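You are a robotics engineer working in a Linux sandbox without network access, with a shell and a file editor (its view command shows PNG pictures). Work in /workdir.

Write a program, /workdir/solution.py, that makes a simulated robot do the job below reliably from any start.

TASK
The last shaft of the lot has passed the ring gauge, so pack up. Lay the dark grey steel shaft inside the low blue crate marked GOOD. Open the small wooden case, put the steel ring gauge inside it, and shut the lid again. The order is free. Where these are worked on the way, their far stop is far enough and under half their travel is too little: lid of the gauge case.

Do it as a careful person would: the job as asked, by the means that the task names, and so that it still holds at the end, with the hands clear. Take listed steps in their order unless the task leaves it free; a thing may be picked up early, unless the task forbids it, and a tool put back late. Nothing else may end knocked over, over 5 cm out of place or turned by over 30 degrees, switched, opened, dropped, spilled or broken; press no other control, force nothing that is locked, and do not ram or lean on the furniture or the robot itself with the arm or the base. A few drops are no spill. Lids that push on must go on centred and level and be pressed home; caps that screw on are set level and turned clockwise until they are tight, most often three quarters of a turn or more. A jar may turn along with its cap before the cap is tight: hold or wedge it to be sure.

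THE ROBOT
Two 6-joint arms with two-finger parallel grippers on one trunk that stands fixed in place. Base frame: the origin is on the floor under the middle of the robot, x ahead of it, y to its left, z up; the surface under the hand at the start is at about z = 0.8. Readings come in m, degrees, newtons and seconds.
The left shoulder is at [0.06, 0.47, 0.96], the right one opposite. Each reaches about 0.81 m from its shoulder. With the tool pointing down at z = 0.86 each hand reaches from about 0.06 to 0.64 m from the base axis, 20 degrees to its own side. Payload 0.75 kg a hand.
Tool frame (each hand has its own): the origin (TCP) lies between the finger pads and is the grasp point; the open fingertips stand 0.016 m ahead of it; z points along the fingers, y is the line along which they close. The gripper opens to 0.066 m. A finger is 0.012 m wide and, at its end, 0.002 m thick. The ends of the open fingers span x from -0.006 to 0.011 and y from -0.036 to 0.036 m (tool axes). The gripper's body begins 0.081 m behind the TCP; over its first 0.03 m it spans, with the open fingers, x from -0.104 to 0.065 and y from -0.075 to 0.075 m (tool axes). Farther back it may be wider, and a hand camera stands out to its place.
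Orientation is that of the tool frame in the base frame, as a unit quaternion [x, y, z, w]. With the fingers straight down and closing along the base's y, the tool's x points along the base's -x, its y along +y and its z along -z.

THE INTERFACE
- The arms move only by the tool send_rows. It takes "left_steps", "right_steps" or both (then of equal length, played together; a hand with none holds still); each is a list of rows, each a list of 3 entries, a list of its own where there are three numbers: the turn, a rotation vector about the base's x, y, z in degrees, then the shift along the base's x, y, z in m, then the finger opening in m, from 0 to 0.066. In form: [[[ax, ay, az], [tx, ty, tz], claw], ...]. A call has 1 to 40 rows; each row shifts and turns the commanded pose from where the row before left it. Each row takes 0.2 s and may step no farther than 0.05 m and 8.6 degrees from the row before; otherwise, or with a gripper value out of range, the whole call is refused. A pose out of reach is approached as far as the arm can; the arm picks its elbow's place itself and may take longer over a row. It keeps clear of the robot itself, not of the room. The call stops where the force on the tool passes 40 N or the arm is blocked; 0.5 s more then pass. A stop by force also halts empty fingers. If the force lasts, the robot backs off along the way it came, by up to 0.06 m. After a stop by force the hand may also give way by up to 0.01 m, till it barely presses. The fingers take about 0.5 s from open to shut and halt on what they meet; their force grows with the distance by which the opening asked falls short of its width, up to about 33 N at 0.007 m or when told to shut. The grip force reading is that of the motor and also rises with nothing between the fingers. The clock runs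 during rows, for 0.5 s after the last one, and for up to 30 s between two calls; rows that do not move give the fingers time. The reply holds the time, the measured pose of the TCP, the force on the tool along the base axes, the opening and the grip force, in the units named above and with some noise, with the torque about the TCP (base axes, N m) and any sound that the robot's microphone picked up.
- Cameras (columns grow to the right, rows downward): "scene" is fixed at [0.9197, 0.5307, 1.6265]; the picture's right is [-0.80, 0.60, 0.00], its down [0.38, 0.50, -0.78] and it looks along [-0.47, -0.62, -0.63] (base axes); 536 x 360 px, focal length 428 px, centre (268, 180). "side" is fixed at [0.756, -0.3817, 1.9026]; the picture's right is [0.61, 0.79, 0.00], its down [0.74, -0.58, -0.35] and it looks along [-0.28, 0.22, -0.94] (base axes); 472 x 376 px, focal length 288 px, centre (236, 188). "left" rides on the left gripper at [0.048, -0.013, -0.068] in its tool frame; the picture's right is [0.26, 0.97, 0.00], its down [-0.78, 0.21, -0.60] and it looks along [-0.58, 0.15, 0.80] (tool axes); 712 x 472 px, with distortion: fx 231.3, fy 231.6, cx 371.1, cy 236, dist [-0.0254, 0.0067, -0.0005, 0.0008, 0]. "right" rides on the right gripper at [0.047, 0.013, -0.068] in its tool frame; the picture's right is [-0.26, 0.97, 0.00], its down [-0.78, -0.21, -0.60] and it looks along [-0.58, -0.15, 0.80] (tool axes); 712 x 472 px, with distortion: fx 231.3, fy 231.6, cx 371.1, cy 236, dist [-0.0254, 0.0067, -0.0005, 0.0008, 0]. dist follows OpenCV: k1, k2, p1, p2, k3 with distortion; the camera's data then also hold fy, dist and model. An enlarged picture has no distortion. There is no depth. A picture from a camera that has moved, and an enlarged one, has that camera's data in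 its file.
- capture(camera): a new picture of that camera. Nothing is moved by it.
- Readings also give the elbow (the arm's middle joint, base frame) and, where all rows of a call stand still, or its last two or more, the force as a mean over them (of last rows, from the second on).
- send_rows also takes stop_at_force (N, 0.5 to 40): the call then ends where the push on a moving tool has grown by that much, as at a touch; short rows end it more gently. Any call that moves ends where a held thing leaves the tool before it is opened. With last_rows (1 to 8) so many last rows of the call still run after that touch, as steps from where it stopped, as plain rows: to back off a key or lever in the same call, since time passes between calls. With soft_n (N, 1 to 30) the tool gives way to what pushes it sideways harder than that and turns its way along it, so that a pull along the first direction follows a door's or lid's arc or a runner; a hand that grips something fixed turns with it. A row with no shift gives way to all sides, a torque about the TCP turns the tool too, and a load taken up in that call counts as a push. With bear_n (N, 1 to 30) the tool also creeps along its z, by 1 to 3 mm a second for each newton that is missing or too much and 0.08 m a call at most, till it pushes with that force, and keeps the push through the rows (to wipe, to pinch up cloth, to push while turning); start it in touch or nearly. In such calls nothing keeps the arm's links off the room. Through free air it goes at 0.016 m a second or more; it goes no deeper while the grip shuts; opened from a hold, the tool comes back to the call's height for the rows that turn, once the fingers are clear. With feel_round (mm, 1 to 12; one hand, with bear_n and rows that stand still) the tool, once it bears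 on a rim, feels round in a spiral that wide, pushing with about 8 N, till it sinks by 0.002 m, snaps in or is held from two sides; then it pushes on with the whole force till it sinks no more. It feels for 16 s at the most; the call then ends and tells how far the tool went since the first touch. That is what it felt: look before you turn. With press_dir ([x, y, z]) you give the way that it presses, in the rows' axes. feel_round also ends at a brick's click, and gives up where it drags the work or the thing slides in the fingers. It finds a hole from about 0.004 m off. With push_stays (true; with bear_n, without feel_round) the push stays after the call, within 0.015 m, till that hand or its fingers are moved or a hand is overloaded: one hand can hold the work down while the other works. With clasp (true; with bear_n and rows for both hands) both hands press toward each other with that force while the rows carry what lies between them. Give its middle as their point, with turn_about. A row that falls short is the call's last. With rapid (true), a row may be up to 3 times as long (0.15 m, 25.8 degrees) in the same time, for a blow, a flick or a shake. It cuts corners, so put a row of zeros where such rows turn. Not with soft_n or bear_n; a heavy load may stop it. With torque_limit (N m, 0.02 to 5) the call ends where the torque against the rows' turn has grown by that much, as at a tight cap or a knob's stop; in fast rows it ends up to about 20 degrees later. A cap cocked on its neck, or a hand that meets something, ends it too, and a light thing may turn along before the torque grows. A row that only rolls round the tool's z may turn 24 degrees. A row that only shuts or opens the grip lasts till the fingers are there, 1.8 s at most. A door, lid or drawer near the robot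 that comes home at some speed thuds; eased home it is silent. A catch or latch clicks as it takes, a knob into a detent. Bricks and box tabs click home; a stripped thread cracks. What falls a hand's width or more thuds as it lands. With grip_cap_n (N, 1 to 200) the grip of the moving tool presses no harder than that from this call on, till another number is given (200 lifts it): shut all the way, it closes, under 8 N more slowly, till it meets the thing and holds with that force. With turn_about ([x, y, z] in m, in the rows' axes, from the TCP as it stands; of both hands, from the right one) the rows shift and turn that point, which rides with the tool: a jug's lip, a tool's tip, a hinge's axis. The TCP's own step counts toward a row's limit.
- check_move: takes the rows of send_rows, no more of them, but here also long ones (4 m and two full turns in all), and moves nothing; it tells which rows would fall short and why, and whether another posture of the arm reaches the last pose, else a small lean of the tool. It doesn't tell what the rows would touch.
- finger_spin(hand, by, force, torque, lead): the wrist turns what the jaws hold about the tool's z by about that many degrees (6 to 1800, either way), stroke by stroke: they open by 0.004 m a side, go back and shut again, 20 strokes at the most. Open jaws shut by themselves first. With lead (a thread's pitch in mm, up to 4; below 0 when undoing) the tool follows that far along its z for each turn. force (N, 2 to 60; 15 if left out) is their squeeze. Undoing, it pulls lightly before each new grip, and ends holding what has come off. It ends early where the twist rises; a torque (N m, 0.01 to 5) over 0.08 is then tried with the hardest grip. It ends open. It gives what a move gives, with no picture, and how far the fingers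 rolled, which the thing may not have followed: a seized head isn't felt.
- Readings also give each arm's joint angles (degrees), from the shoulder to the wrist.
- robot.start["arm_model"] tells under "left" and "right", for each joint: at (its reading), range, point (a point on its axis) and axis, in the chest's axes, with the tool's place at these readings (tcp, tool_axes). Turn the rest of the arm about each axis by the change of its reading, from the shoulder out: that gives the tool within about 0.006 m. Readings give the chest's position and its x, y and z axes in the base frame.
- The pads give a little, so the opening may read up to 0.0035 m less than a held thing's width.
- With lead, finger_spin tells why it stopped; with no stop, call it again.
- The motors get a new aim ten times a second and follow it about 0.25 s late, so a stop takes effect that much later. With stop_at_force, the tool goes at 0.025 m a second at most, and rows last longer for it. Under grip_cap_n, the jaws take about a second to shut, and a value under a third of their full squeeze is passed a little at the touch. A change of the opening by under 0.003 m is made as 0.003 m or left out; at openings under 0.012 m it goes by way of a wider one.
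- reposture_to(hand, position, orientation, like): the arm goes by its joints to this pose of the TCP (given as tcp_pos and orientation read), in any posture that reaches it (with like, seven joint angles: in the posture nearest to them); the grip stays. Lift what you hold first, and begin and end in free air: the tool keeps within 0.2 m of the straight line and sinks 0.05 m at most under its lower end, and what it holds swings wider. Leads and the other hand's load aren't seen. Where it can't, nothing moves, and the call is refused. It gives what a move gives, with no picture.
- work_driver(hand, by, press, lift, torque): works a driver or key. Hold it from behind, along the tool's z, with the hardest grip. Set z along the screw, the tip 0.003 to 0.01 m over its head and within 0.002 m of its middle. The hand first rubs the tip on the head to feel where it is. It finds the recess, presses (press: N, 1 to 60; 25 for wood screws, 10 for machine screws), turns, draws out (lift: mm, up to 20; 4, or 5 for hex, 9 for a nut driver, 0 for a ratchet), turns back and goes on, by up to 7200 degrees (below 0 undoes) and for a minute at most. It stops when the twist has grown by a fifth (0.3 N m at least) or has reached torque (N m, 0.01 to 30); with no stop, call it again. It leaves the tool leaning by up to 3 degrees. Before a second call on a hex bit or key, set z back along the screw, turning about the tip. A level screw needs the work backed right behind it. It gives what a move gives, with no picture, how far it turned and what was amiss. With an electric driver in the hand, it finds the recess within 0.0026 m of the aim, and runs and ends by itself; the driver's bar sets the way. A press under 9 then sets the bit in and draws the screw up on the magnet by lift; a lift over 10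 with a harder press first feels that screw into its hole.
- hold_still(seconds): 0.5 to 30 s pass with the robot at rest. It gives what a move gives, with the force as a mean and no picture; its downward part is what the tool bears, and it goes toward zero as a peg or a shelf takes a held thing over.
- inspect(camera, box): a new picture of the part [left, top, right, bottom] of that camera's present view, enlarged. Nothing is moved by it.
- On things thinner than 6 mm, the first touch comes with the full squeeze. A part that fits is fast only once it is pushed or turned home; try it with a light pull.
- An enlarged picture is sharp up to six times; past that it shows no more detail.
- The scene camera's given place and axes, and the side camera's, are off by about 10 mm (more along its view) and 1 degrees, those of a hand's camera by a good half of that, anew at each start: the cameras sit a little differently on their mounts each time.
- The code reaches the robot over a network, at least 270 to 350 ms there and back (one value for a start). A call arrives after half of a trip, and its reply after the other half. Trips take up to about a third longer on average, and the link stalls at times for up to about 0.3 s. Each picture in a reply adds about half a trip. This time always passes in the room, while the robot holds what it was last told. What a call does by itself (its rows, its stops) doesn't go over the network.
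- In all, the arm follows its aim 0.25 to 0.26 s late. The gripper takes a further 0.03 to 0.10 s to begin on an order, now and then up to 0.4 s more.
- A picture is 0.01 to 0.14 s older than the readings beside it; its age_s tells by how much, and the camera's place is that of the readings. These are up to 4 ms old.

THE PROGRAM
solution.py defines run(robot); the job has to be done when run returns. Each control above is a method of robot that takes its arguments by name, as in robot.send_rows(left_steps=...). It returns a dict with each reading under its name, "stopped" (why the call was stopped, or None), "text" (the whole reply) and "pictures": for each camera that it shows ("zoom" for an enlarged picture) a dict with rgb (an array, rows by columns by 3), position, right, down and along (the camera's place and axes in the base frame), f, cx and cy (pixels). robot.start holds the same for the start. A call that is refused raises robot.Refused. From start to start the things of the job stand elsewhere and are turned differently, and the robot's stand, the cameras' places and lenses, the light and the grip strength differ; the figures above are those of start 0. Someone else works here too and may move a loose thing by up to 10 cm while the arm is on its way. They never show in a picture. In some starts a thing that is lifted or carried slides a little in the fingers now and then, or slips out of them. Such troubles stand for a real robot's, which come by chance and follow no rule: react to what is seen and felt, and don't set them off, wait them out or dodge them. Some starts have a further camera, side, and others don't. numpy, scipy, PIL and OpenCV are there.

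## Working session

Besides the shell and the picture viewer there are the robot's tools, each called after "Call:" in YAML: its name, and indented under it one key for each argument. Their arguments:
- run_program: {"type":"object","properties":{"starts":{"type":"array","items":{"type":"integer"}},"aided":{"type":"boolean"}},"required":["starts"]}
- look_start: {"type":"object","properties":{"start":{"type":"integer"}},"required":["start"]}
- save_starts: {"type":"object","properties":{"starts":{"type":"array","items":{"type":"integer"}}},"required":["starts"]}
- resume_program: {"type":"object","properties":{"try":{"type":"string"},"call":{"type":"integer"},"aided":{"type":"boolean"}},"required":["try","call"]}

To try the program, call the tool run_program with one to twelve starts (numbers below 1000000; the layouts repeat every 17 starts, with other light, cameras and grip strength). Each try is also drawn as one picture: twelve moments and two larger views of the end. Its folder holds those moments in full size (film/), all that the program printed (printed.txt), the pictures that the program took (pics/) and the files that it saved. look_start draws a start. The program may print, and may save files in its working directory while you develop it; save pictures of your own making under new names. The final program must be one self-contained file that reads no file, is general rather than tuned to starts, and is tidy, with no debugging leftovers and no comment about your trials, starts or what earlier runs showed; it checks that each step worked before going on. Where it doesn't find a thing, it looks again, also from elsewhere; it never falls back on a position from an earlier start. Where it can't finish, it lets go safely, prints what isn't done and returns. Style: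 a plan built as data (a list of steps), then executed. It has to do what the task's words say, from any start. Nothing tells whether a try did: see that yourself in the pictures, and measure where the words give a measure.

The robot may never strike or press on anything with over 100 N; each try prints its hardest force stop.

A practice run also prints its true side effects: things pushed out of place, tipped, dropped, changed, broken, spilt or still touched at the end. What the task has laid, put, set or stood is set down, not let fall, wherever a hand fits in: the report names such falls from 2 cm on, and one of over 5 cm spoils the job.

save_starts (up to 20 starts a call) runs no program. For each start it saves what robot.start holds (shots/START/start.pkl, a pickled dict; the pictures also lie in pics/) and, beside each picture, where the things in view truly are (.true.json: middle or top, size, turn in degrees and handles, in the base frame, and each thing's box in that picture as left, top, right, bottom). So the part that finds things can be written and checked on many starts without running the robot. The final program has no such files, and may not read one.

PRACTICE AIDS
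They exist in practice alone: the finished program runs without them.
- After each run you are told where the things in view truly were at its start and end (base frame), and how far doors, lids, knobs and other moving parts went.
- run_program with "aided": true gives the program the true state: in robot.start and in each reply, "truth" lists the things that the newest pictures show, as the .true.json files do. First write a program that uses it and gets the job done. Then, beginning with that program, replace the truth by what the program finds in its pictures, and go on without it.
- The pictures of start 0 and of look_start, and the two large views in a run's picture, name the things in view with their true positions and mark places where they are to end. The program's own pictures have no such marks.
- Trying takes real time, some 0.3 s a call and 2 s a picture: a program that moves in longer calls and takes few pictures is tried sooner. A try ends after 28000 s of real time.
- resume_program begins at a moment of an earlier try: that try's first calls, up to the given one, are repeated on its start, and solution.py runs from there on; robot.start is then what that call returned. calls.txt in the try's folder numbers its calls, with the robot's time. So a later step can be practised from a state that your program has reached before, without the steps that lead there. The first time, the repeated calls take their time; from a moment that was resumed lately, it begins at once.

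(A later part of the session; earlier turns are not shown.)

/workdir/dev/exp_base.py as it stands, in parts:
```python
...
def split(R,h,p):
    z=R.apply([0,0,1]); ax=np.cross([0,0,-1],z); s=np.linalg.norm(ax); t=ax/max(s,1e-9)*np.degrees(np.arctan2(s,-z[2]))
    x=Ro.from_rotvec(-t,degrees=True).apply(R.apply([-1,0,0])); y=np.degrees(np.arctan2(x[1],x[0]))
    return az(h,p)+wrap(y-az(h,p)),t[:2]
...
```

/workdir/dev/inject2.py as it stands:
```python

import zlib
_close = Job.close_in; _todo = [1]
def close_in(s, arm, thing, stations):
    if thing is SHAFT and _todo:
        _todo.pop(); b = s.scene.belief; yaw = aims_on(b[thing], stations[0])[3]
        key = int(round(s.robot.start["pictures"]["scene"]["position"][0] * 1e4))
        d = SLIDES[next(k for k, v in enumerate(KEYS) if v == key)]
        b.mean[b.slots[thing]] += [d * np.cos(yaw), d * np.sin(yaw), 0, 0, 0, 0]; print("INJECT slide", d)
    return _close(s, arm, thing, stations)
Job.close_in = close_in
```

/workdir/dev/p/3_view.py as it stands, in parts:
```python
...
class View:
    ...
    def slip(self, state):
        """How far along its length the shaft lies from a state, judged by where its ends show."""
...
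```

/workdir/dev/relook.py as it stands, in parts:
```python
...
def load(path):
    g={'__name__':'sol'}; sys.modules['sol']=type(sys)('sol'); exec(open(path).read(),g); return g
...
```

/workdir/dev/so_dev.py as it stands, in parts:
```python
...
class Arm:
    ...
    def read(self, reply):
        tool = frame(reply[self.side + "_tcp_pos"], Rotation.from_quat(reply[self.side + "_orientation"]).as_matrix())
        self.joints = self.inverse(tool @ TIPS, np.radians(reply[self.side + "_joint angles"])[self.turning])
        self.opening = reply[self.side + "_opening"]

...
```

```bash
cd /workdir; cat dev/keep.py; echo ------; cat dev/inject2.py; echo ------; cat dev/tail.py; echo -----; cat dev/relook.py; ls runs | tail -20; for s in 600 601 602 603 604 605; do echo == $s; grep -v '^  ' runs/038_start$s/out.txt | head -40; done
```

```text
"""Pack up the inspection bench: the shaft into the GOOD crate, the ring gauge into its case.

Things are found by their colour and measured by fitting their outlines in the hand cameras'
pictures. Each fit also refines an estimate of how far the arm truly is from its readings.
Poses are 4 x 4 matrices in the base frame; lengths are in metres, angles in radians.
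"""
from dataclasses import dataclass
from typing import Callable

import cv2
import numpy as np
from scipy.ndimage import gaussian_filter1d, map_coordinates
from scipy.spatial.transform import Rotation

DEG = np.pi / 180
UP = np.array([0.0, 0.0, 1.0])
BENCH = 0.80                                # height of the bench
WORK_AREA = ((0.12, -0.60), (0.68, 0.55))   # the part of the bench that the hands can reach


class Trouble(Exception):
    """A step did not go as planned."""


# ---------------------------------------------------------------- geometry

def frame(position=(0, 0, 0), turn=(0, 0, 0)):
    """A pose from a position and a rotation vector or matrix."""
    pose = np.eye(4)
    pose[:3, :3] = turn if np.ndim(turn) == 2 else cv2.Rodrigues(np.array(turn, float))[0]
    pose[:3, 3] = position
    return pose


def placed(pose, points):
    """Points given in a frame, in the frame's parent."""
    return np.asarray(points) @ pose[:3, :3].T + pose[:3, 3]


def local(pose, points):
    """Points given in a frame's parent, in the frame."""
    return (np.asarray(points) - pose[:3, 3]) @ pose[:3, :3]


def shifted(pose, change):
    """The pose shifted by change[:3] and turned about its own origin by change[3:]."""
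    return frame(pose[:3, 3] + change[:3], frame(turn=change[3:])[:3, :3] @ pose[:3, :3])


def difference(goal, pose):
    """The change that takes pose to goal."""
    turn = Rotation.from_matrix(goal[:3, :3] @ pose[:3, :3].T).as_rotvec()
    return np.r_[goal[:3, 3] - pose[:3, 3], turn]


def wrapped(angle, period=2 * np.pi):
    return (angle + period / 2) % period - period / 2


def grid(*axes):
    """All combinations of the given values, one to a row."""
    return np.stack(np.meshgrid(*axes, indexing="ij"), -1).reshape(-1, len(axes)).astype(float)


def box(low, high):
    return grid(*zip(low, high))


def circle(radius, count, height=0.0):
    angle = np.arange(count) * 2 * np.pi / count
    return np.c_[radius * np.cos(angle), radius * np.sin(angle), np.full(count, height)]


def box_edges(low, high, spacing=0.012):
    """Points along the twelve edges of a box."""
    points = []
    for axis in range(3):
        values = list(zip(low, high))
        count = int(np.ceil((high[axis] - low[axis]) / spacing)) + 1
        values[axis] = np.linspace(low[axis], high[axis], count)
        points.append(grid(*values))
    return np.unique(np.vstack(points), axis=0)


def clearance(points, obstacles):
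    """The distance of each point from the nearest of some boxes (pose, low, high); < 0 inside."""
    least = np.ones(points.shape[:-1])
    for pose, low, high in obstacles:
        inner = local(pose, points)
        out = np.maximum(np.array(low) - inner, inner - np.array(high))
        least = np.minimum(least, np.linalg.norm(np.maximum(out, 0), axis=-1) + np.minimum(out.max(-1), 0))
    return least


# ---------------------------------------------------------------- the things on the bench
# A thing's state is (x, y, yaw, lid angle); its frame stands on the bench under its middle.

SHAFT_LENGTH, SHAFT_RADIUS = 0.25, 0.005
RING_RADIUS, RING_HEIGHT = 0.016, 0.010
CRATE_OUTER, CRATE_INNER = (0.205, 0.150), (0.185, 0.130)   # half sizes
CRATE_FLOOR, CRATE_RIM = 0.014, 0.075
CASE_INNER, CASE_FLOOR = (0.037, 0.062), 0.006
CASE_BODY = ((-0.045, -0.07, 0.0), (0.045, 0.07, 0.02))     # x points from the hinge to the tab
CASE_LID = ((-0.045, -0.07, 0.02), (0.045, 0.07, 0.028))
CASE_TAB = ((0.045, -0.014, 0.022), (0.060, 0.014, 0.0245))
HINGE = np.array([-0.045, 0.0, 0.02])
LID_STOP = 105 * DEG
STAND_PLATE = ((-0.08, -0.11, 0.0), (0.08, 0.11, 0.022))
STAND_BLOCKS = ((-0.06, -0.09, 0.0), (0.065, 0.09, 0.11))
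STAND_DIAL = ((-0.05, -0.035, 0.0), (0.065, 0.035, 0.175))


@dataclass(frozen=True, eq=False)
class Thing:
    name: str
    colour: str         # the kind of colour that marks it
    yaws: np.ndarray    # the turns at which it is sought
    cell: float         # the spacing at which it is sought
    inside: np.ndarray  # points that show its colour
    around: list        # groups of places next to it that do not, at its foot or at its top
    height: float
    parts: Callable     # lid angle -> the corners of its convex parts
    solids: Callable    # lid angle -> boxes (pose, low, high) to keep clear of
    slack: float        # how far its true outline may be from these parts
    period: float = np.pi


def stance(state, level=BENCH):
    return frame((state[0], state[1], level), (0, 0, state[2]))


def swing(angle):
    """How the lid's frame lies in the case's when it is open by this angle."""
    return frame(HINGE, (0, -angle, 0)) @ frame(-HINGE)


def sides(half_x, half_y, height):
    """Four rows of points along the sides of a rectangle."""
    xs, ys = np.linspace(-0.85, 0.85, 6) * half_x, np.linspace(-0.85, 0.85, 6) * half_y
    return ([grid([side * half_x], ys, [height]) for side in (-1, 1)]
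            + [grid(xs, [side * half_y], [height]) for side in (-1, 1)])


def fixed_boxes(*boxes):
    return lambda _: [(np.eye(4), low, high) for low, high in boxes]


def walls(outer, inner, height):
    (x, y), (inner_x, inner_y) = outer, inner
    return [((-x, -y, 0), (-inner_x, y, height)), ((inner_x, -y, 0), (x, y, height)),
            ((-x, -y, 0), (x, -inner_y, height)), ((-x, inner_y, 0), (x, y, height))]


def shaft_parts(_):
    ends = [circle(0.0048, 12, side * SHAFT_LENGTH / 2) for side in (-1, 1)]
    return [np.vstack(ends)[:, [2, 0, 1]] + SHAFT_RADIUS * UP]


def ring_parts(_):
    return [np.vstack([circle(RING_RADIUS, 32, height) for height in (0.0005, 0.0095)])]


def crate_parts(_, radius=0.018):
    (x, y), corner = np.array(CRATE_OUTER) - radius, circle(radius, 12)
    centres = grid((-x, x), (-y, y), (0.002, CRATE_RIM))
    return [(centres[:, None] + corner).reshape(-1, 3)]


def case_parts(angle):
    return [box(*CASE_BODY), placed(swing(angle), box(*CASE_LID)), placed(swing(angle), box(*CASE_TAB))]


def case_solids(angle):
    body = [(np.eye(4), *wall) for wall in walls(CASE_BODY[1][:2], CASE_INNER, CASE_BODY[1][2])]
    return body + [(swing(angle), *CASE_LID), (swing(angle), *CASE_TAB)]


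ALONG_SHAFT = np.linspace(-0.12, 0.12, 17)
SHAFT = Thing(
    "shaft", "steel", np.arange(0, 180, 1.5) * DEG, 0.002,
    inside=grid(ALONG_SHAFT, [0], [0.005]),
    around=[grid(ALONG_SHAFT, [side * 0.013], [0]) for side in (-1, 1)], height=0.01,
    parts=shaft_parts, solids=fixed_boxes(((-0.125, -0.005, 0), (0.125, 0.005, 0.01))), slack=0.0008)
RING = Thing(
    "ring gauge", "steel", np.zeros(1), 0.0015,
    inside=np.vstack([circle(0.009, 8, 0.01), circle(0.013, 12, 0.005)]),
    around=[np.roll(circle(0.024, 24), 3 * k, 0)[:12] for k in range(8)], height=RING_HEIGHT,
    parts=ring_parts, solids=fixed_boxes(((-0.015, -0.015, 0), (0.015, 0.015, 0.01))), slack=0.0005)
CRATE = Thing(
    "crate", "blue", np.arange(-45, 46, 3) * DEG, 0.005,
    inside=np.vstack(sides(0.195, 0.14, CRATE_RIM) + sides(0.195, 0.14, 0.005)),
    around=sides(0.225, 0.17, 0), height=CRATE_RIM,
    parts=crate_parts, solids=fixed_boxes(*walls(CRATE_OUTER, CRATE_INNER, CRATE_RIM)), slack=0.002)
CASE = Thing(
    "case", "wood", np.arange(0, 180, 4) * DEG, 0.003,
    inside=np.vstack(sides(0.04, 0.065, 0.028) + sides(0.04, 0.065, 0.002)),
    around=sides(0.056, 0.081, 0), height=0.028,
    parts=case_parts, solids=case_solids, slack=0.0004, period=2 * np.pi)
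STAND = Thing(
    "dial stand", "grey", np.arange(-10, 11, 5) * DEG, 0.004,
    inside=np.vstack(sides(0.072, 0.102, 0.02)),
    around=[np.vstack(sides(0.095, 0.125, 0))], height=0.02,
    parts=lambda _: [box(*STAND_PLATE)], solids=fixed_boxes(STAND_PLATE, STAND_BLOCKS, STAND_DIAL),
    slack=0.003)


# ---------------------------------------------------------------- pictures
# A hand's frame is the tool frame moved to the middle of the fingertips.

TIPS = frame((0.003, 0.0, 0.016))


def finger_outline(opening, side, length=0.02):
    """The corners of a fingertip's outline as its hand's camera sees it, in the hand's frame."""
    half, end = opening / 2, -0.003
    corners = np.array([[0.005 + 0.198 * length, half + 0.002 + 0.436 * length, end - length],
                        [0.005, half + 0.002, end], [0.005, half, end], [-0.005, half, end],
                        [-0.005 - 0.358 * length, half + 0.098 * length, end - length]])
    return corners * (1, side, 1)


def sample(image, pixels, outside=0.0):
    return map_coordinates(image, [pixels[..., 1], pixels[..., 0]], order=1, cval=outside)


def ramp(value, zero, one):
    return np.clip((value - zero) / (one - zero), 0, 1)


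def camera_pose(picture):
    axes = np.array([picture["right"], picture["down"], picture["along"]]).T
    return frame(picture["position"], Rotation.from_matrix(axes).as_matrix())


class View:
    """A picture and the pose of its camera."""

    def __init__(self, picture, camera):
        self.lens, self.camera = picture, camera
        self.rgb = cv2.GaussianBlur(picture["rgb"].astype(np.float32), (0, 0), 0.6)
        self.clear = np.ones(self.rgb.shape[:2], np.float32)

    def pixels(self, points, camera=None):
        x, y, z = np.moveaxis(local(self.camera if camera is None else camera, points), -1, 0)
        x, y = (np.where(z > 1e-3, np.clip(v / np.maximum(z, 1e-3), -3, 3), 3) for v in (x, y))
        k1, k2, p1, p2, k3 = self.lens.get("dist", np.zeros(5))
        r = x * x + y * y
        scale = 1 + r * (k1 + r * (k2 + r * k3))
        u = x * scale + 2 * p1 * x * y + p2 * (r + 2 * x * x)
        v = y * scale + p1 * (r + 2 * y * y) + 2 * p2 * x * y
        return np.stack([u * self.lens["f"] + self.lens["cx"] - 0.5,
                         v * self.lens.get("fy", self.lens["f"]) + self.lens["cy"] - 0.5], -1)

    def hide_fingers(self, hand, opening):
        for side in (-1, 1):
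            outline = self.pixels(placed(hand, finger_outline(opening, side)))
            outline[0] += 30 * (outline[0] - outline[1])
            outline[4] += 30 * (outline[4] - outline[3])
            cv2.fillPoly(self.clear, [outline.round().astype(np.int32)], 0)
        self.clear = cv2.erode(self.clear, np.ones((9, 9), np.uint8))

    def evidence(self, colour):
        """For each pixel, from 0 to 1, how well it has this kind of colour."""
        red, green, blue = np.moveaxis(self.rgb, -1, 0)
        greenness = (green - red) / (np.maximum(green, red) + 10)
        on_bench = (greenness > 0.15) & (green > blue + 3)
        bench = np.median(greenness[on_bench]) if on_bench.mean() > 0.02 else 0.4
        is_blue = ramp((blue - np.maximum(green, 1.4 * red)) / (blue + 10), 0.02, 0.12)
        is_wood = (ramp(-greenness, 0.03, 0.12) * ramp((green - blue) / (green + 10), 0.02, 0.12)
                   * ramp(green / (red + 1), 0.3, 0.42))
        pale = ramp(greenness / bench, 0.8, 0.45) * ramp(greenness, -0.25, -0.12) * (1 - is_wood)
        return {"blue": is_blue, "wood": is_wood, "steel": pale, "grey": pale * (1 - is_blue)}[colour]

    def contrast(self, colour):
        """A picture that is darker on a thing of this colour than around it."""
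        red, green, blue = np.moveaxis(self.rgb, -1, 0)
        return green - blue if colour == "blue" else green - red

    def from_above(self, image, xs, ys, height, unknown):
        """The image as it falls on a grid of places at one height."""
        pixels = self.pixels(grid(xs, ys, [height]))
        seen = sample(self.clear, pixels)
        values = seen * sample(image, pixels) + (1 - seen) * unknown
        return values.reshape(len(xs), len(ys)).astype(np.float32)


def search(view, thing, area, level=BENCH):
    """The state in which the thing best matches the picture within an area, and how well."""
    cell, evidence = thing.cell, view.evidence(thing.colour)
    pad = int(np.linalg.norm(np.vstack([thing.inside, *thing.around])[:, :2], axis=1).max() / cell) + 2
    counts = [int((high - low) / cell) + 1 for low, high in zip(*area)]
    xs, ys = (low + cell * np.arange(-pad, count + pad) for low, count in zip(area[0], counts))
    layers = {}

    def mean_at(points, yaw):
        total = np.zeros(counts, np.float32)
        for x, y, height in placed(frame(turn=(0, 0, yaw)), points):
            height = round(height, 3)
            if height not in layers:
                layers[height] = view.from_above(evidence, xs, ys, level + height, 0.35)
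            i, j = pad + round(x / cell), pad + round(y / cell)
            total += layers[height][i:i + counts[0], j:j + counts[1]]
        return total / len(points)

    best = (-1.0, None)
    for yaw in thing.yaws:
        around = [np.minimum(mean_at(group, yaw), mean_at(group + thing.height * UP, yaw)) for group in thing.around]
        scores = mean_at(thing.inside, yaw) - (np.max(around, 0) + np.mean(around, 0)) / 2
        scores = cv2.GaussianBlur(scores, (0, 0), 0.6)
        i, j = np.unravel_index(np.argmax(scores), counts)
        if scores[i, j] > best[0]:
            best = (float(scores[i, j]), np.array([xs[pad + i], ys[pad + j], yaw, 0.0]))
    return best


def silhouette(parts, eye):
    """Points on the outline of convex parts seen from above: for each point, a point a little
    farther along and one inside its part, all as weights of the parts' corners."""
    flat = [((part - eye)[:, :2] / np.maximum(eye[2] - part[:, 2:], 1e-3)).astype(np.float32) for part in parts]
    hulls = [cv2.convexHull(part, returnPoints=False)[:, 0] for part in flat]
    firsts = np.cumsum([0] + [len(part) for part in parts])
    corner = np.eye(firsts[-1])
    rows = []
    for k, (hull, first) in enumerate(zip(hulls, firsts)):
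        others = [flat[other][hulls[other]] for other in range(len(parts)) if other != k]
        middle = corner[first:firsts[k + 1]].mean(0)
        for a, b in zip(hull, np.roll(hull, 1)):
            count = int(np.linalg.norm(flat[k][a] - flat[k][b]) / 0.02) + 1
            for share in (np.arange(min(count, 60)) + 0.5) / min(count, 60):
                spot = tuple(map(float, flat[k][a] + share * (flat[k][b] - flat[k][a])))
                if all(cv2.pointPolygonTest(other, spot, True) < -0.004 for other in others):
                    along = corner[first + b] - corner[first + a]
                    point = corner[first + a] + share * along
                    rows.append((point, point + 0.02 * along, point + 0.02 * (middle - point)))
    return np.swapaxes(rows, 0, 1)


def find_edges(view, contrast, pixels, width):
    """The strongest rise of contrast across an outline, near each of its points.

    Returns the edges' places, the outward normals, which points are in view and which of
< truncated lines 342-1146 >
... is not RING: out += " %.1f" % np.degrees(wrapped(b[2] - np.radians(t["yaw"] - (0 if thing is SHAFT else 90)), 2 * np.pi if thing is CASE else np.pi))
        if " z " in out: out += " truez %.0f" % (1000 * t["centre"][2])
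        if thing is CASE: out += " truelid %s" % TRUTH.get("lid of the gauge case", {}).get("now")
    return out
COUNT = {}
def measure(s, arm, view, thing, guess=None, *a, **kw):
    r = _measure(s, arm, view, thing, guess, *a, **kw); o = s.report["outline"]; n = REC.n
    COUNT[n] = k = COUNT.get(n, 0) + 1
    im = cv2.resize(view.lens["rgb"][..., ::-1], None, fx=2, fy=2, interpolation=cv2.INTER_CUBIC)
    for u, v in o: cv2.circle(im, (int(round(2 * u + .5)), int(round(2 * v + .5))), 2, (255, 0, 255), -1)
    os.makedirs("ov", exist_ok=True); cv2.imwrite("ov/%02d_%d_%s.jpg" % (n, k, thing.name[:4]), im, [1, 80])
    print("M#%d_%d" % (n, k), arm.side[0], thing.name[:5], "stay" if guess is None else "free", "%.2f" % r[0], describe(r[1][thing], thing), "dz %.1f" % (1000 * (arm.hand(r[1].marginal(arm.errors)[0])[2, 3] - arm.hand()[2, 3])), "so %.2f" % s.report.get("so", 0))
    return r
Arm.follow, Scene.measure, Arm.grip, Arm.calibrate = follow, measure, grip, calibrate
def run(robot):
    global REC
    class Tee:
        def __init__(s): s.f, s.o = open("out.txt", "w"), sys.stdout
        def write(s, x):
            s.f.write(x)
            if x.startswith(tuple(p.words + ":" for p in PLAN) + ("Not done",)): s.o.write(x + "\n")
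        def flush(s): s.f.flush()
    sys.stdout = t = Tee(); REC = Rec(robot); t0 = time.process_time()
    try: _run(REC)
    except Exception: print(traceback.format_exc()); t.o.write("EXCEPTION\n")
    finally:
        print("cpu %.0f" % (time.process_time() - t0)); t.flush(); sys.stdout = t.o; pickle.dump((robot.start, REC.log), open("log.pkl", "wb"))
-----
# relook.py [-v] [-t thing] rundirs : runs the logged looks through the current dev build (overlays in /tmp/rl/<run>/ov)
import sys,os,shutil,pickle,io,contextlib,numpy as np
sys.path.insert(0,'/workdir/dev'); from replay import Fake, End
def load(path):
    g={'__name__':'sol'}; sys.modules['sol']=type(sys)('sol'); exec(open(path).read(),g); return g
def events(d):
    f=d+'/events.pkl'
    if os.path.exists(f): return pickle.load(open(f,'rb'))
    g=load(d+'/solution.py'); S,A=g['Scene'],g['Arm']; ev=[]; fake=Fake(d); look,expect,cal=S.look,S.expect,A.calibrate
    def l(s,arm,thing,spot,in_doubt=False):
        L=arm.load; new=hasattr(s,'unsettled'); ev.append(('look',arm.side,fake.k,arm.opening,L and (L.thing if new else L).name,L and (L.points if new else arm.load_points),thing.name,np.array(spot),in_doubt,(arm,thing) in s.seen,new and thing in s.unsettled)); return look(s,arm,thing,spot,in_doubt)
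    def e(s,thing,state,belief=None):
        if belief is None: ev.append(('expect',thing.name,np.array(state)))
        return expect(s,thing,state,belief)
    def c(s): ev.append(('cal',s.side,fake.k,s.joints,s.opening)); return cal(s)
    S.look,S.expect,A.calibrate=l,e,c
    os.makedirs('/tmp/ev',exist_ok=True); os.chdir('/tmp/ev'); g['run'](fake); pickle.dump(ev,open(f,'wb')); return ev
args=sys.argv[1:]; verbose='-v' in args; only=args[args.index('-t')+1] if '-t' in args else None
for d in [os.path.abspath(a) for a in args if os.path.isdir(a)]:
    ev=events(d); w='/tmp/rl/'+os.environ.get('TAG','')+os.path.basename(d); shutil.rmtree(w,ignore_errors=True); os.makedirs(w); os.chdir(w)
    g=load(os.environ.get('SOL','/workdir/solution.py')); fake=Fake(d); rec=g['REC']=g['Rec'](fake); job=g['Job'](rec); T={t.name:t for t in g['THINGS']}; arms={a.side:a for a in job.arms}
    print('==',os.path.basename(d))
    def seek(k,arm):
        for c,kw,r in fake.log[fake.k:k]:
            rec.note(r)
            if c!='capture': arm.read(r)
        last=next(r for c,kw,r in fake.log[k-1::-1] if c!='capture'); arm.read(last)
        fake.k=k; rec.n=sum(c=='capture' for c,_,_ in fake.log[:k])
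    for e in ev:
        buf=io.StringIO()
        with contextlib.redirect_stdout(buf):
            if e[0]=='expect':
                if e[1]=='case' and e[2][3]>0: job.scene.unsettled.add(T['case'])
                job.scene.expect(T[e[1]],e[2] if len(e[2])==6 else np.r_[e[2],job.scene.floor(T[e[1]],e[2]),0]); continue
            arm=arms[e[1]]
            if e[2]>=len(fake.log): break
            seek(e[2],arm)
            if e[0]=='cal': arm.calibrate(); continue
            if "-q" in args and e[6]=="case": break
            arm.load=e[4] and g['Load'](T[e[4]],(0,0),e[5]); thing=T[e[6]]
            if len(e)>10 and thing.name!='case': (job.scene.unsettled.add if e[10] else job.scene.unsettled.discard)(thing)
            if not e[9]: job.scene.seen.discard((arm,thing))
            z=arm.hand()[2,3]; ok=job.scene.look(arm,thing,e[7],e[8])
        if only and not thing.name.startswith(only): continue
        lines=[l for l in buf.getvalue().split('\n') if l.startswith('M#') or (verbose and 'search' in l)]
        if verbose: print('\n'.join(' '.join(l.split()) for l in lines))
        else: print('#%d'%rec.n,arm.side[0],thing.name[:5],'ok' if ok else 'NO',' '.join(l.split()[3][0]+l.split()[4][1:] if l.split()[4][0]=='0' else l.split()[3][0]+'1' for l in [l.replace('ring  ','ring ').replace('dial  ','dial ') for l in lines]),' '.join(g['describe'](job.scene[thing],thing).split('yaw')[1].split()[1:]) if ok else '')
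    if os.environ.get('KEEP'): pickle.dump(g['KEEP'],open('/workdir/dev/keep/'+os.path.basename(d)+'.pkl','wb'))
033_start40007
033_start40008
033_start40009
035_start40003
036_start348
036_start356
036_start360
036_start370
036_start81
036_start999331
037_start356
037_start40003
037_start601
037_start605
038_start600
038_start601
038_start602
038_start603
038_start604
038_start605
== 600
STEP set up the cameras
STEP look over the bench
M#5_1 r crate free 1.00 at [ 719.1 -314.1] yaw 1.4 off [-10.9   5.9] 1.4 dz -1.5 so 0.86
M#5_2 r crate free 1.00 at [ 719.6 -312.5] yaw 1.5 off [-10.4   7.5] 1.5 dz -1.6 so 0.86
STEP lay the shaft in the crate
M#6_1 r shaft free 0.97 at [ 327.2 -265.2] yaw 33.7 off [-1.8  3.8] 1.7 dz 3.6 so 0.98
M#6_2 r shaft free 0.97 at [ 326.5 -264.6] yaw 33.8 off [-2.5  4.4] 1.8 dz 3.5 so 0.98
route 3.3 right 10 crate
grasp 0.2 [ 0.  0. 10.]
INJECT slide 0.035
M#7_1 r shaft stay 0.87 at [ 356.3 -244.2] yaw 33.8 off [27.3 24.8] 1.8 dz -0.5 so 0.82
M#8_1 r shaft stay 0.90 at [ 356.6 -243.5] yaw 33.9 off [27.6 25.5] 1.9 dz -0.0 so 0.80
berth 3.3 [-37.8   0.7  14.5] [-50.  25.  10.]
M#9_1 r crate stay 0.96 at [ 724.6 -316.9] yaw 0.0 off [-5.4  3.1] 0.0 dz -1.8 so 0.80
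M#10_1 r shaft stay 0.85 at [ 687.1 -311.6] yaw -50.7 off [ 19.1 -25.6] 0.3 dz 0.5 so 0.82
M#11_1 r crate stay 1.00 at [ 723.8 -317.9] yaw -0.3 off [-6.2  2.1] -0.3 dz 0.4 so 0.86
All is packed up.
cpu 30
== 601
STEP set up the cameras
STEP look over the bench
M#5_1 r crate free 0.99 at [ 743.4 -368.8] yaw -2.2 off [13.4  1.2] -2.2 dz 0.4 so 0.92
M#5_2 r crate free 0.99 at [ 743.3 -370.7] yaw -2.4 off [13.3 -0.7] -2.4 dz 0.4 so 0.92
STEP lay the shaft in the crate
M#6_1 r shaft free 0.99 at [270.6 -82.5] yaw 70.4 off [4.6 5.5] -1.6 dz 1.7 so 0.95
M#6_2 r shaft free 0.99 at [272.7 -83. ] yaw 70.2 off [6.7 5. ] -1.8 dz 1.7 so 0.95
route 3.9 right 10 crate
grasp 0.2 [ 0.  0. 10.]
INJECT slide -0.035
M#7_1 r shaft stay 0.98 at [ 263.1 -120.9] yaw 70.5 off [ -2.9 -32.9] -1.5 dz -1.2 so 1.00
M#8_1 r shaft stay 0.99 at [ 262.9 -120.8] yaw 70.5 off [ -3.1 -32.8] -1.5 dz -0.3 so 0.99
berth 3.6 [-37.6   0.9  14.7] [-50.  30.  10.]
M#9_1 r crate stay 1.00 at [ 740.6 -368.6] yaw -0.4 off [10.6  1.4] -0.4 dz 0.0 so 0.77
M#10_1 r shaft stay 0.74 at [ 703.7 -362.4] yaw -51.2 off [-15.3  31.6] -0.2 dz 0.3 so 0.82
M#10_2 r shaft free 0.76 at [ 705.  -363.1] yaw -51.2 off [-14.   30.9] -0.2 dz 1.0 so 0.82
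M#10_3 r shaft free 0.76 at [ 706.4 -364.5] yaw -51.2 off [-12.6  29.5] -0.2 dz 1.4 so 0.82
M#11_1 r crate stay 0.99 at [ 741.4 -370.1] yaw -0.5 off [11.4 -0.1] -0.5 dz -0.4 so 0.92
All is packed up.
cpu 36
== 602
STEP set up the cameras
STEP look over the bench
M#5_1 r crate free 1.00 at [ 733.  -319.2] yaw 0.1 off [3.  0.8] 0.1 dz -1.2 so 0.82
M#5_2 r crate free 1.00 at [ 733.6 -320.4] yaw -0.1 off [ 3.6 -0.4] -0.1 dz -1.2 so 0.82
STEP lay the shaft in the crate
M#6_1 r shaft free 0.99 at [ 373.7 -170.7] yaw 11.3 off [2.7 6.3] 0.3 dz -0.1 so 0.97
M#6_2 r shaft free 0.99 at [ 374.2 -170.8] yaw 11.4 off [3.2 6.2] 0.4 dz -0.1 so 0.97
route 3.9 right 10 crate
grasp 0.2 [ 0.  0. 10.]
INJECT slide 0.055
M#7_1 r shaft stay 0.80 at [ 424.5 -158.6] yaw 12.1 off [53.5 18.4] 1.1 dz -0.4 so 0.69
M#7_2 r shaft free 0.81 at [ 428.7 -164.3] yaw 11.3 off [57.7 12.7] 0.3 dz 0.6 so 0.69
M#7_3 r shaft free 1.00 at [ 376.2 -176.1] yaw 11.1 off [5.2 0.9] 0.1 dz 1.4 so 1.00
lay the shaft in the crate: the shaft has been moved
M#8_1 r shaft free 1.00 at [ 377.2 -170.8] yaw 11.2 off [6.2 6.2] 0.2 dz -0.7 so 0.97
M#8_2 r shaft free 1.00 at [ 377.5 -170.3] yaw 11.2 off [6.5 6.7] 0.2 dz -0.7 so 0.97
route 3.9 right 10 crate
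M#9_1 r crate free 1.00 at [ 734.9 -321.3] yaw -0.1 off [ 4.9 -1.3] -0.1 dz -0.3 so 0.84
M#9_2 r crate free 1.00 at [ 735.6 -320.7] yaw -0.1 off [ 5.6 -0.7] -0.1 dz -0.3 so 0.84
grasp 0.2 [ 0.  0. 10.]
M#10_1 r shaft stay 1.00 at [ 377.6 -173.5] yaw 10.9 off [6.6 3.5] -0.1 dz 0.5 so 1.00
M#11_1 r shaft stay 1.00 at [ 378.  -173.5] yaw 10.9 off [7.  3.5] -0.1 dz -0.2 so 1.00
berth 3.8 [-37.6   0.9  14.7] [-50.  30.  10.]
M#12_1 r crate stay 0.95 at [ 735.4 -321.8] yaw 0.2 off [ 5.4 -1.8] 0.2 dz -0.1 so 0.74
M#13_1 r shaft stay 1.00 at [ 696.6 -318.1] yaw -50.1 off [ 5.6 -2.1] -0.1 dz 0.2 so 0.91
M#14_1 r crate stay 1.00 at [ 735.6 -322.4] yaw 0.1 off [ 5.6 -2.4] 0.1 dz -0.4 so 0.86
All is packed up.
cpu 55
== 603
STEP set up the cameras
STEP look over the bench
M#5_1 r crate free 1.00 at [ 729.4 -373.2] yaw -1.3 off [-0.6 -3.2] -1.3 dz -1.3 so 0.89
M#5_2 r crate free 1.00 at [ 729.8 -374.2] yaw -1.5 off [-0.2 -4.2] -1.5 dz -1.3 so 0.89
STEP lay the shaft in the crate
M#6_1 r shaft free 1.00 at [ 284.4 -215.6] yaw 75.9 off [-0.6  0.4] -1.1 dz 0.1 so 0.98
M#6_2 r shaft free 1.00 at [ 283.9 -215.7] yaw 75.9 off [-1.1  0.3] -1.1 dz 0.0 so 0.98
route 3.1 right 10 crate
grasp 0.2 [ 0.  0. 10.]
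INJECT slide -0.055
M#7_1 r shaft stay 0.98 at [ 270.5 -270.1] yaw 75.6 off [-14.5 -54.1] -1.4 dz -0.9 so 0.99
M#8_1 r shaft stay 0.98 at [ 270.5 -270.1] yaw 75.5 off [-14.5 -54.1] -1.5 dz -0.3 so 1.00
berth 2.8 [-37.8   0.7  14.5] [-50.  25.  10.]
M#9_1 r crate stay 0.94 at [ 728.7 -374.9] yaw -1.2 off [-1.3 -4.9] -1.2 dz 1.7 so 0.77
lay the shaft in the crate: the right hand did not get down
M#10_1 r crate free 0.98 at [ 729.4 -374. ] yaw -1.2 off [-0.6 -4. ] -1.2 dz -0.3 so 1.00
berth 2.8 [-37.8   0.7  14.5] [-50.  25.  10.]
M#11_1 r crate stay 0.93 at [ 729.4 -374.8] yaw -1.2 off [-0.6 -4.8] -1.2 dz 0.5 so 0.75
lay the shaft in the crate: the right hand did not get down
M#12_1 r crate free 0.99 at [ 729.9 -374.2] yaw -1.2 off [-0.1 -4.2] -1.2 dz -0.1 so 1.00
berth 2.9 [-37.8   0.7  14.5] [-50.  25.  10.]
M#13_1 r crate stay 0.93 at [ 729.8 -374.7] yaw -1.2 off [-0.2 -4.7] -1.2 dz 0.3 so 0.75
lay the shaft in the crate: the right hand did not get down
berth 0.2 [ 405.4 -274.2    0.1] [60.  0. 10.]
Not done: lay the shaft in the crate
cpu 35
== 604
STEP set up the cameras
STEP look over the bench
M#5_1 r crate free 1.00 at [ 731.1 -322.4] yaw -0.1 off [ 1.1 -2.4] -0.1 dz -2.1 so 0.86
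M#5_2 r crate free 1.00 at [ 730.9 -320.4] yaw 0.0 off [ 0.9 -0.4] 0.0 dz -2.2 so 0.86
STEP lay the shaft in the crate
M#6_1 r shaft free 1.00 at [ 334.8 -186.5] yaw 81.2 off [-2.2  1.5] 0.2 dz -0.1 so 0.99
M#6_2 r shaft free 1.00 at [ 337.5 -189.1] yaw 80.8 off [ 0.5 -1.1] -0.2 dz -0.1 so 0.99
route 3.7 right 25 crate
grasp 1.1 [ 0.  0. 25.]
INJECT slide 0.08
M#7_1 r shaft stay 0.75 at [ 345.7 -108.1] yaw 81.3 off [ 8.7 79.9] 0.3 dz -0.9 so 0.56
M#7_2 r shaft free 0.40 at [356.9 -70.6] yaw 80.5 off [ 19.9 117.4] -0.5 dz -3.3 so 0.42
M#7_3 r shaft free 0.08 at [419.3  22.8] yaw 58.4 off [ 82.3 210.8] -22.6 dz -0.7 so 0.27
M#8_1 r shaft stay 0.79 at [ 345.5 -108.1] yaw 81.4 off [ 8.5 79.9] 0.4 dz 0.8 so 0.56
M#8_2 r shaft free 0.73 at [ 346.  -109.5] yaw 81.3 off [ 9.  78.5] 0.3 dz 0.6 so 0.57
M#8_3 r shaft free 0.07 at [412.3  25.8] yaw 59.4 off [ 75.3 213.8] -21.6 dz 0.3 so 0.27
berth 2.5 [-37.7   0.9  14.6] [ 50. -15.  25.]
M#9_1 r crate stay 0.99 at [ 727.7 -316.6] yaw 0.4 off [-2.3  3.4] 0.4 dz -1.0 so 0.90
M#10_1 r shaft stay 0.74 at [ 682.3 -325.6] yaw 47.1 off [45.3 51.4] 2.1 dz 0.0 so 0.71
M#10_2 r shaft free 0.73 at [ 682.4 -325.3] yaw 47.2 off [45.4 51.7] 2.2 dz -0.6 so 0.71
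M#10_3 r shaft free 1.00 at [ 632.5 -378.2] yaw 47.3 off [-4.5 -1.2] 2.3 dz 0.1 so 1.00
M#11_1 r shaft stay 0.87 at [ 632.2 -377.7] yaw 48.0 off [-4.8 -0.7] 3.0 dz -0.3 so 0.94
M#12_1 r crate stay 0.99 at [ 727.6 -312.2] yaw 0.9 off [-2.4  7.8] 0.9 dz 0.6 so 0.84
All is packed up.
cpu 35
== 605
STEP set up the cameras
STEP look over the bench
M#5_1 r crate free 1.00 at [ 722.4 -321.3] yaw -4.5 off [-7.6 -1.3] -4.5 dz -2.9 so 0.85
M#5_2 r crate free 1.00 at [ 725. -330.] yaw -5.4 off [ -5. -10.] -5.4 dz -2.9 so 0.85
STEP lay the shaft in the crate
M#6_1 r shaft free 1.00 at [ 351.4 -203.5] yaw -61.9 off [-13.6   9.5] -3.9 dz 0.7 so 1.00
M#6_2 r shaft free 1.00 at [ 351. -203.] yaw -62.0 off [-14.  10.] -4.0 dz 0.7 so 1.00
route 3.3 right 25 crate
grasp 1.1 [180.   0.  25.]
INJECT slide -0.08
M#7_1 r shaft stay 0.76 at [ 397.9 -277.7] yaw -62.8 off [ 32.9 -64.7] -4.8 dz -1.9 so 0.35
M#7_2 r shaft free 0.12 at [ 377.7 -241.4] yaw -61.8 off [ 12.7 -28.4] -3.8 dz -1.3 so 0.26
M#7_3 r shaft free 0.20 at [ 360.1 -201.5] yaw -61.7 off [-4.9 11.5] -3.7 dz 3.8 so 0.28
M#8_1 r shaft stay 0.65 at [ 397.8 -276.6] yaw -62.8 off [ 32.8 -63.6] -4.8 dz -0.0 so 0.22
M#8_2 r shaft free 0.03 at [ 387.5 -256.8] yaw -63.0 off [ 22.5 -43.8] -5.0 dz 0.3 so 0.22
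lay the shaft in the crate: the shaft is not where it was
M#9_1 r shaft free 0.71 at [ 396.6 -265.8] yaw -62.9 off [ 31.6 -52.8] -4.9 dz 0.6 so 0.76
M#9_2 r shaft free 1.00 at [ 367.2 -206.4] yaw -62.8 off [2.2 6.6] -4.8 dz 1.5 so 0.98
M#10_1 r shaft stay 1.00 at [ 362.6 -211.5] yaw -60.3 off [-2.4  1.5] -2.3 dz 0.1 so 1.00
route 3.4 right 25 crate
M#11_1 r crate free 0.97 at [ 724.6 -330.3] yaw -3.4 off [ -5.4 -10.3] -3.4 dz -0.4 so 0.86
M#11_2 r crate free 0.97 at [ 725.2 -330.4] yaw -3.3 off [ -4.8 -10.4] -3.3 dz -0.5 so 0.86
grasp 1.2 [180.   0.  25.]
M#12_1 r shaft stay 0.96 at [ 359.7 -214.8] yaw -60.4 off [-5.3 -1.8] -2.4 dz 1.3 so 0.28
M#13_1 r shaft stay 0.94 at [ 359.5 -215.1] yaw -60.4 off [-5.5 -2.1] -2.4 dz -0.1 so 0.17
berth 2.1 [-37.7   0.9  14.6] [ 50. -15.  25.]
M#14_1 r crate stay 0.99 at [ 723.2 -332.3] yaw -2.7 off [ -6.8 -12.3] -2.7 dz -1.6 so 0.87
M#15_1 r shaft stay 1.00 at [ 690.7 -334. ] yaw 46.6 off [-2.3 -8. ] -2.4 dz 1.8 so 1.00
M#16_1 r crate stay 1.00 at [ 723.6 -331.6] yaw -2.9 off [ -6.4 -11.6] -2.9 dz -0.9 so 0.85
All is packed up.
cpu 52
```

```bash
cd /workdir; cat > dev/t_slip.py <<'F'
import sys,glob,pickle,numpy as np,re
src=''.join(open(f'/workdir/dev/p/{n}').read() for n in ('1_geo.py','2_things.py','3_view.py'))
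g={'__name__':'sol'}; sys.modules['sol']=type(sys)('sol'); exec(src,g)
View=g['View']; rows=[]
for f in sorted(glob.glob('/workdir/dev/keep/*.pkl')):
    for k,(lens,cam,clear,state,hz,true) in enumerate(pickle.load(open(f,'rb'))):
        if hz>0.87: continue
        v=View(lens,cam); v.clear=clear.astype(np.float32)
        d=np.array([np.cos(state[2]),np.sin(state[2]),0,0,0,0])
        out=[v.slip(state-s*d)*1000 for s in (0,0.035,-0.035,0.055,-0.055,0.08,-0.08)]
        rows.append((hz,*out))
        bad=abs(out[0])>20
        if bad or '-v' in sys.argv: print(f.split('/')[-1][:-4],k,'%.3f'%hz,np.round(out).astype(int))
R=np.array(rows); 
for name,sel in (('far',R[:,0]>0.835),('near',R[:,0]<=0.835)):
    print(name,sel.sum(),'flagged',(np.abs(R[sel,1:])>22).mean(0).round(2))
F
python3 dev/t_slip.py
```

```text
037_start356 1 0.849 [ 40  75   5  95 -15 120 -40]
037_start356 2 0.820 [ 35  70   0  90 -15 115 -40]
far 55 flagged [0.02 1.   0.96 1.   0.98 1.   1.  ]
near 56 flagged [0.02 0.93 0.75 1.   0.98 1.   1.  ]
```

```bash
cd /workdir; grep -v '^  ' runs/037_start356/out.txt | head -40 | cut -c1-150; python3 dev/t_slip.py -v | awk '{print}' | head -30
```

```text
STEP set up the cameras
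STEP look over the bench
M#5_1 r crate free 1.00 at [ 732.4 -318.9] yaw -1.4 off [2.4 1.1] -1.4 dz -0.8 so 0.85
M#5_2 r crate free 1.00 at [ 733.8 -325.3] yaw -2.0 off [ 3.8 -5.3] -2.0 dz -0.8 so 0.85
STEP lay the shaft in the crate
M#8_1 r shaft free 0.00 at [ 213.2 -417.1] yaw 88.7 off [ -74.8 -372.1] 37.7 dz -6.3 so 0.00
M#9_1 r shaft free 0.72 at [257.6 -80.2] yaw 49.8 off [-30.4 -35.2] -1.2 dz -0.2 so 0.73
route 3.8 right 10 crate
grasp 0.2 [ 0.  0. 10.]
M#10_1 r shaft stay 0.92 at [259.1 -73.3] yaw 49.6 off [-28.9 -28.3] -1.4 dz -0.9 so 0.92
M#11_1 r shaft stay 0.97 at [260.  -71.5] yaw 49.4 off [-28.  -26.5] -1.6 dz -0.6 so 0.92
berth 3.8 [-37.6   0.9  14.7] [-50.  30.  10.]
M#12_1 r crate stay 0.98 at [ 733.9 -315.2] yaw -0.6 off [3.9 4.8] -0.6 dz 0.9 so 0.74
M#13_1 r shaft stay 0.85 at [ 712.4 -326.7] yaw -50.5 off [-8.6 23.3] -0.5 dz -0.2 so 0.76
M#13_2 r shaft free 0.85 at [ 711.7 -326.2] yaw -50.5 off [-9.3 23.8] -0.5 dz -0.3 so 0.76
M#13_3 r shaft free 0.91 at [ 718.8 -334.5] yaw -50.6 off [-2.2 15.5] -0.6 dz -0.2 so 0.74
M#14_1 r crate stay 1.00 at [ 733.3 -310.2] yaw -0.1 off [3.3 9.8] -0.1 dz 0.1 so 0.87
STEP open the case
M#25_1 l case free 0.79 at [458.1 219.5] yaw 38.9 lid -0.0 off [-3.9 -1.5] 179.9 truelid -0.0 dz -1.1 so 0.97
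M#25_2 l case free 1.00 at [457.4 222. ] yaw 218.8 lid -0.0 off [-4.6  1. ] -0.2 truelid -0.0 dz -0.8 so 1.00
swing 1.5 left [ -0. 104.] [180.   0. -28.]
M#26_1 l case stay 0.97 at [459.5 223.9] yaw 219.1 lid -0.0 off [-2.5  2.9] 0.1 truelid -0.0 dz -0.7 so 0.86
M#27_1 l case stay 0.97 at [460.  224.2] yaw 219.3 lid -0.0 off [-2.   3.2] 0.3 truelid -0.0 dz -0.4 so 0.96
M#28_1 l case stay 0.96 at [459.1 222.7] yaw 219.1 lid 107.3 off [-2.9  3.7] 0.1 truelid 105.0 dz -1.1 so 0.56
STEP put the ring gauge in the case
M#31_1 r ring  free 0.00 at [ 217. -554.] yaw 0.0 off [-189. -513.] dz 0.0 so 0.12
M#32_1 r ring  free 0.00 at [ 208. -213.] yaw 0.0 off [-198. -172.] dz 0.0 so -0.00
M#33_1 r ring  free 1.00 at [400.  -32.4] yaw -0.0 off [-6.   8.6] dz 0.8 so 1.00
route 1.4 left 20 case
M#34_1 l ring  free 1.00 at [404.3 -37.8] yaw -0.0 off [-1.7  3.2] dz 0.8 so 1.00
M#34_2 l ring  free 1.00 at [404.6 -37.9] yaw -0.0 off [-1.4  3.1] dz 0.8 so 1.00
grasp 1.0 [300.   0.  20.]
M#35_1 l ring  stay 1.00 at [404.  -37.9] yaw 0.0 off [-2.   3.1] dz 0.4 so 1.00
M#36_1 l ring  stay 1.00 at [404.1 -38.2] yaw 0.0 off [-1.9  2.8] dz -0.3 so 1.00
M#37_1 l case stay 1.00 at [457.8 222.6] yaw 219.2 lid 107.3 off [-4.2  3.6] 0.2 truelid 105.0 dz -0.5 so 0.39
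berth 0.7 [0.3 0.4 6.3] [165.   0.  20.]
M#38_1 l case stay 0.80 at [457.5 222.9] yaw 219.1 lid 107.3 off [-4.5  3.9] 0.1 truelid 105.0 dz 1.2 so -0.31
M#38_2 l case free 0.87 at [455.4 223. ] yaw 219.1 lid 101.7 off [-6.6  4. ] 0.1 truelid 105.0 dz 0.4 so -0.31
M#38_3 l case free 0.35 at [462.7 258.9] yaw 129.2 lid 97.5 off [ 0.7 39.9] -89.8 truelid 105.0 dz -0.6 so -0.14
M#39_1 l ring  stay 1.00 at [453.7 219.8] yaw 24.4 off [-5.3  3.8] dz 0.7 so 1.00
018_start47 1 0.842 [  0  30 -35  50 -55  75 -80]
018_start47 2 0.813 [-15  15 -50  35 -70  60 -95]
018_start64 1 0.846 [  5  40 -25  60 -45  85 -70]
018_start64 2 0.815 [ 10  45 -20  65 -40  90 -65]
018_start81 1 0.852 [  0  35 -30  55 -50  80 -75]
018_start81 2 0.830 [  5  40 -25  60 -45  85 -70]
018_start81 4 0.852 [  0  30 -35  50 -55  75 -80]
018_start81 5 0.833 [ 10  45 -25  65 -45  90 -70]
018_start81 7 0.851 [  0  35 -30  55 -50  80 -75]
018_start98 1 0.845 [  5  40 -25  60 -45  85 -70]
018_start98 2 0.813 [ -5  20 -25  40 -45  65 -70]
019_start106 1 0.848 [ 10  45 -25  65 -45  90 -70]
019_start106 2 0.817 [ 10  45 -25  65 -45  90 -70]
019_start109 1 0.852 [  5  40 -30  60 -50  85 -75]
019_start109 2 0.819 [  5  40 -30  60 -50  85 -75]
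019_start111 1 0.851 [  5  40 -30  60 -50  85 -75]
019_start111 2 0.820 [  5  40 -30  60 -50  85 -75]
019_start113 1 0.849 [ 15  50 -20  70 -40  95 -65]
019_start113 2 0.814 [  5  40 -30  60 -50  85 -75]
019_start114 1 0.838 [  0  30 -25  50 -45  75 -70]
019_start114 2 0.817 [ -5  25  -5  45 -25  70 -50]
019_start117 1 0.852 [  5  40 -30  60 -50  85 -75]
019_start117 2 0.819 [ 10  45 -25  65 -45  90 -70]
019_start118 1 0.851 [  5  40 -30  60 -50  85 -75]
019_start118 2 0.819 [ 10  45 -25  65 -45  90 -70]
019_start81 1 0.849 [-10  25 -45  45 -65  70 -90]
019_start81 2 0.820 [  0  25 -30  45 -50  70 -75]
020_start123456 1 0.844 [ 10  45 -25  65 -45  90 -70]
020_start123456 2 0.817 [ 15  50 -20  70 -40  95 -65]
020_start20411 1 0.842 [ 10  45 -25  65 -45  90 -70]
```

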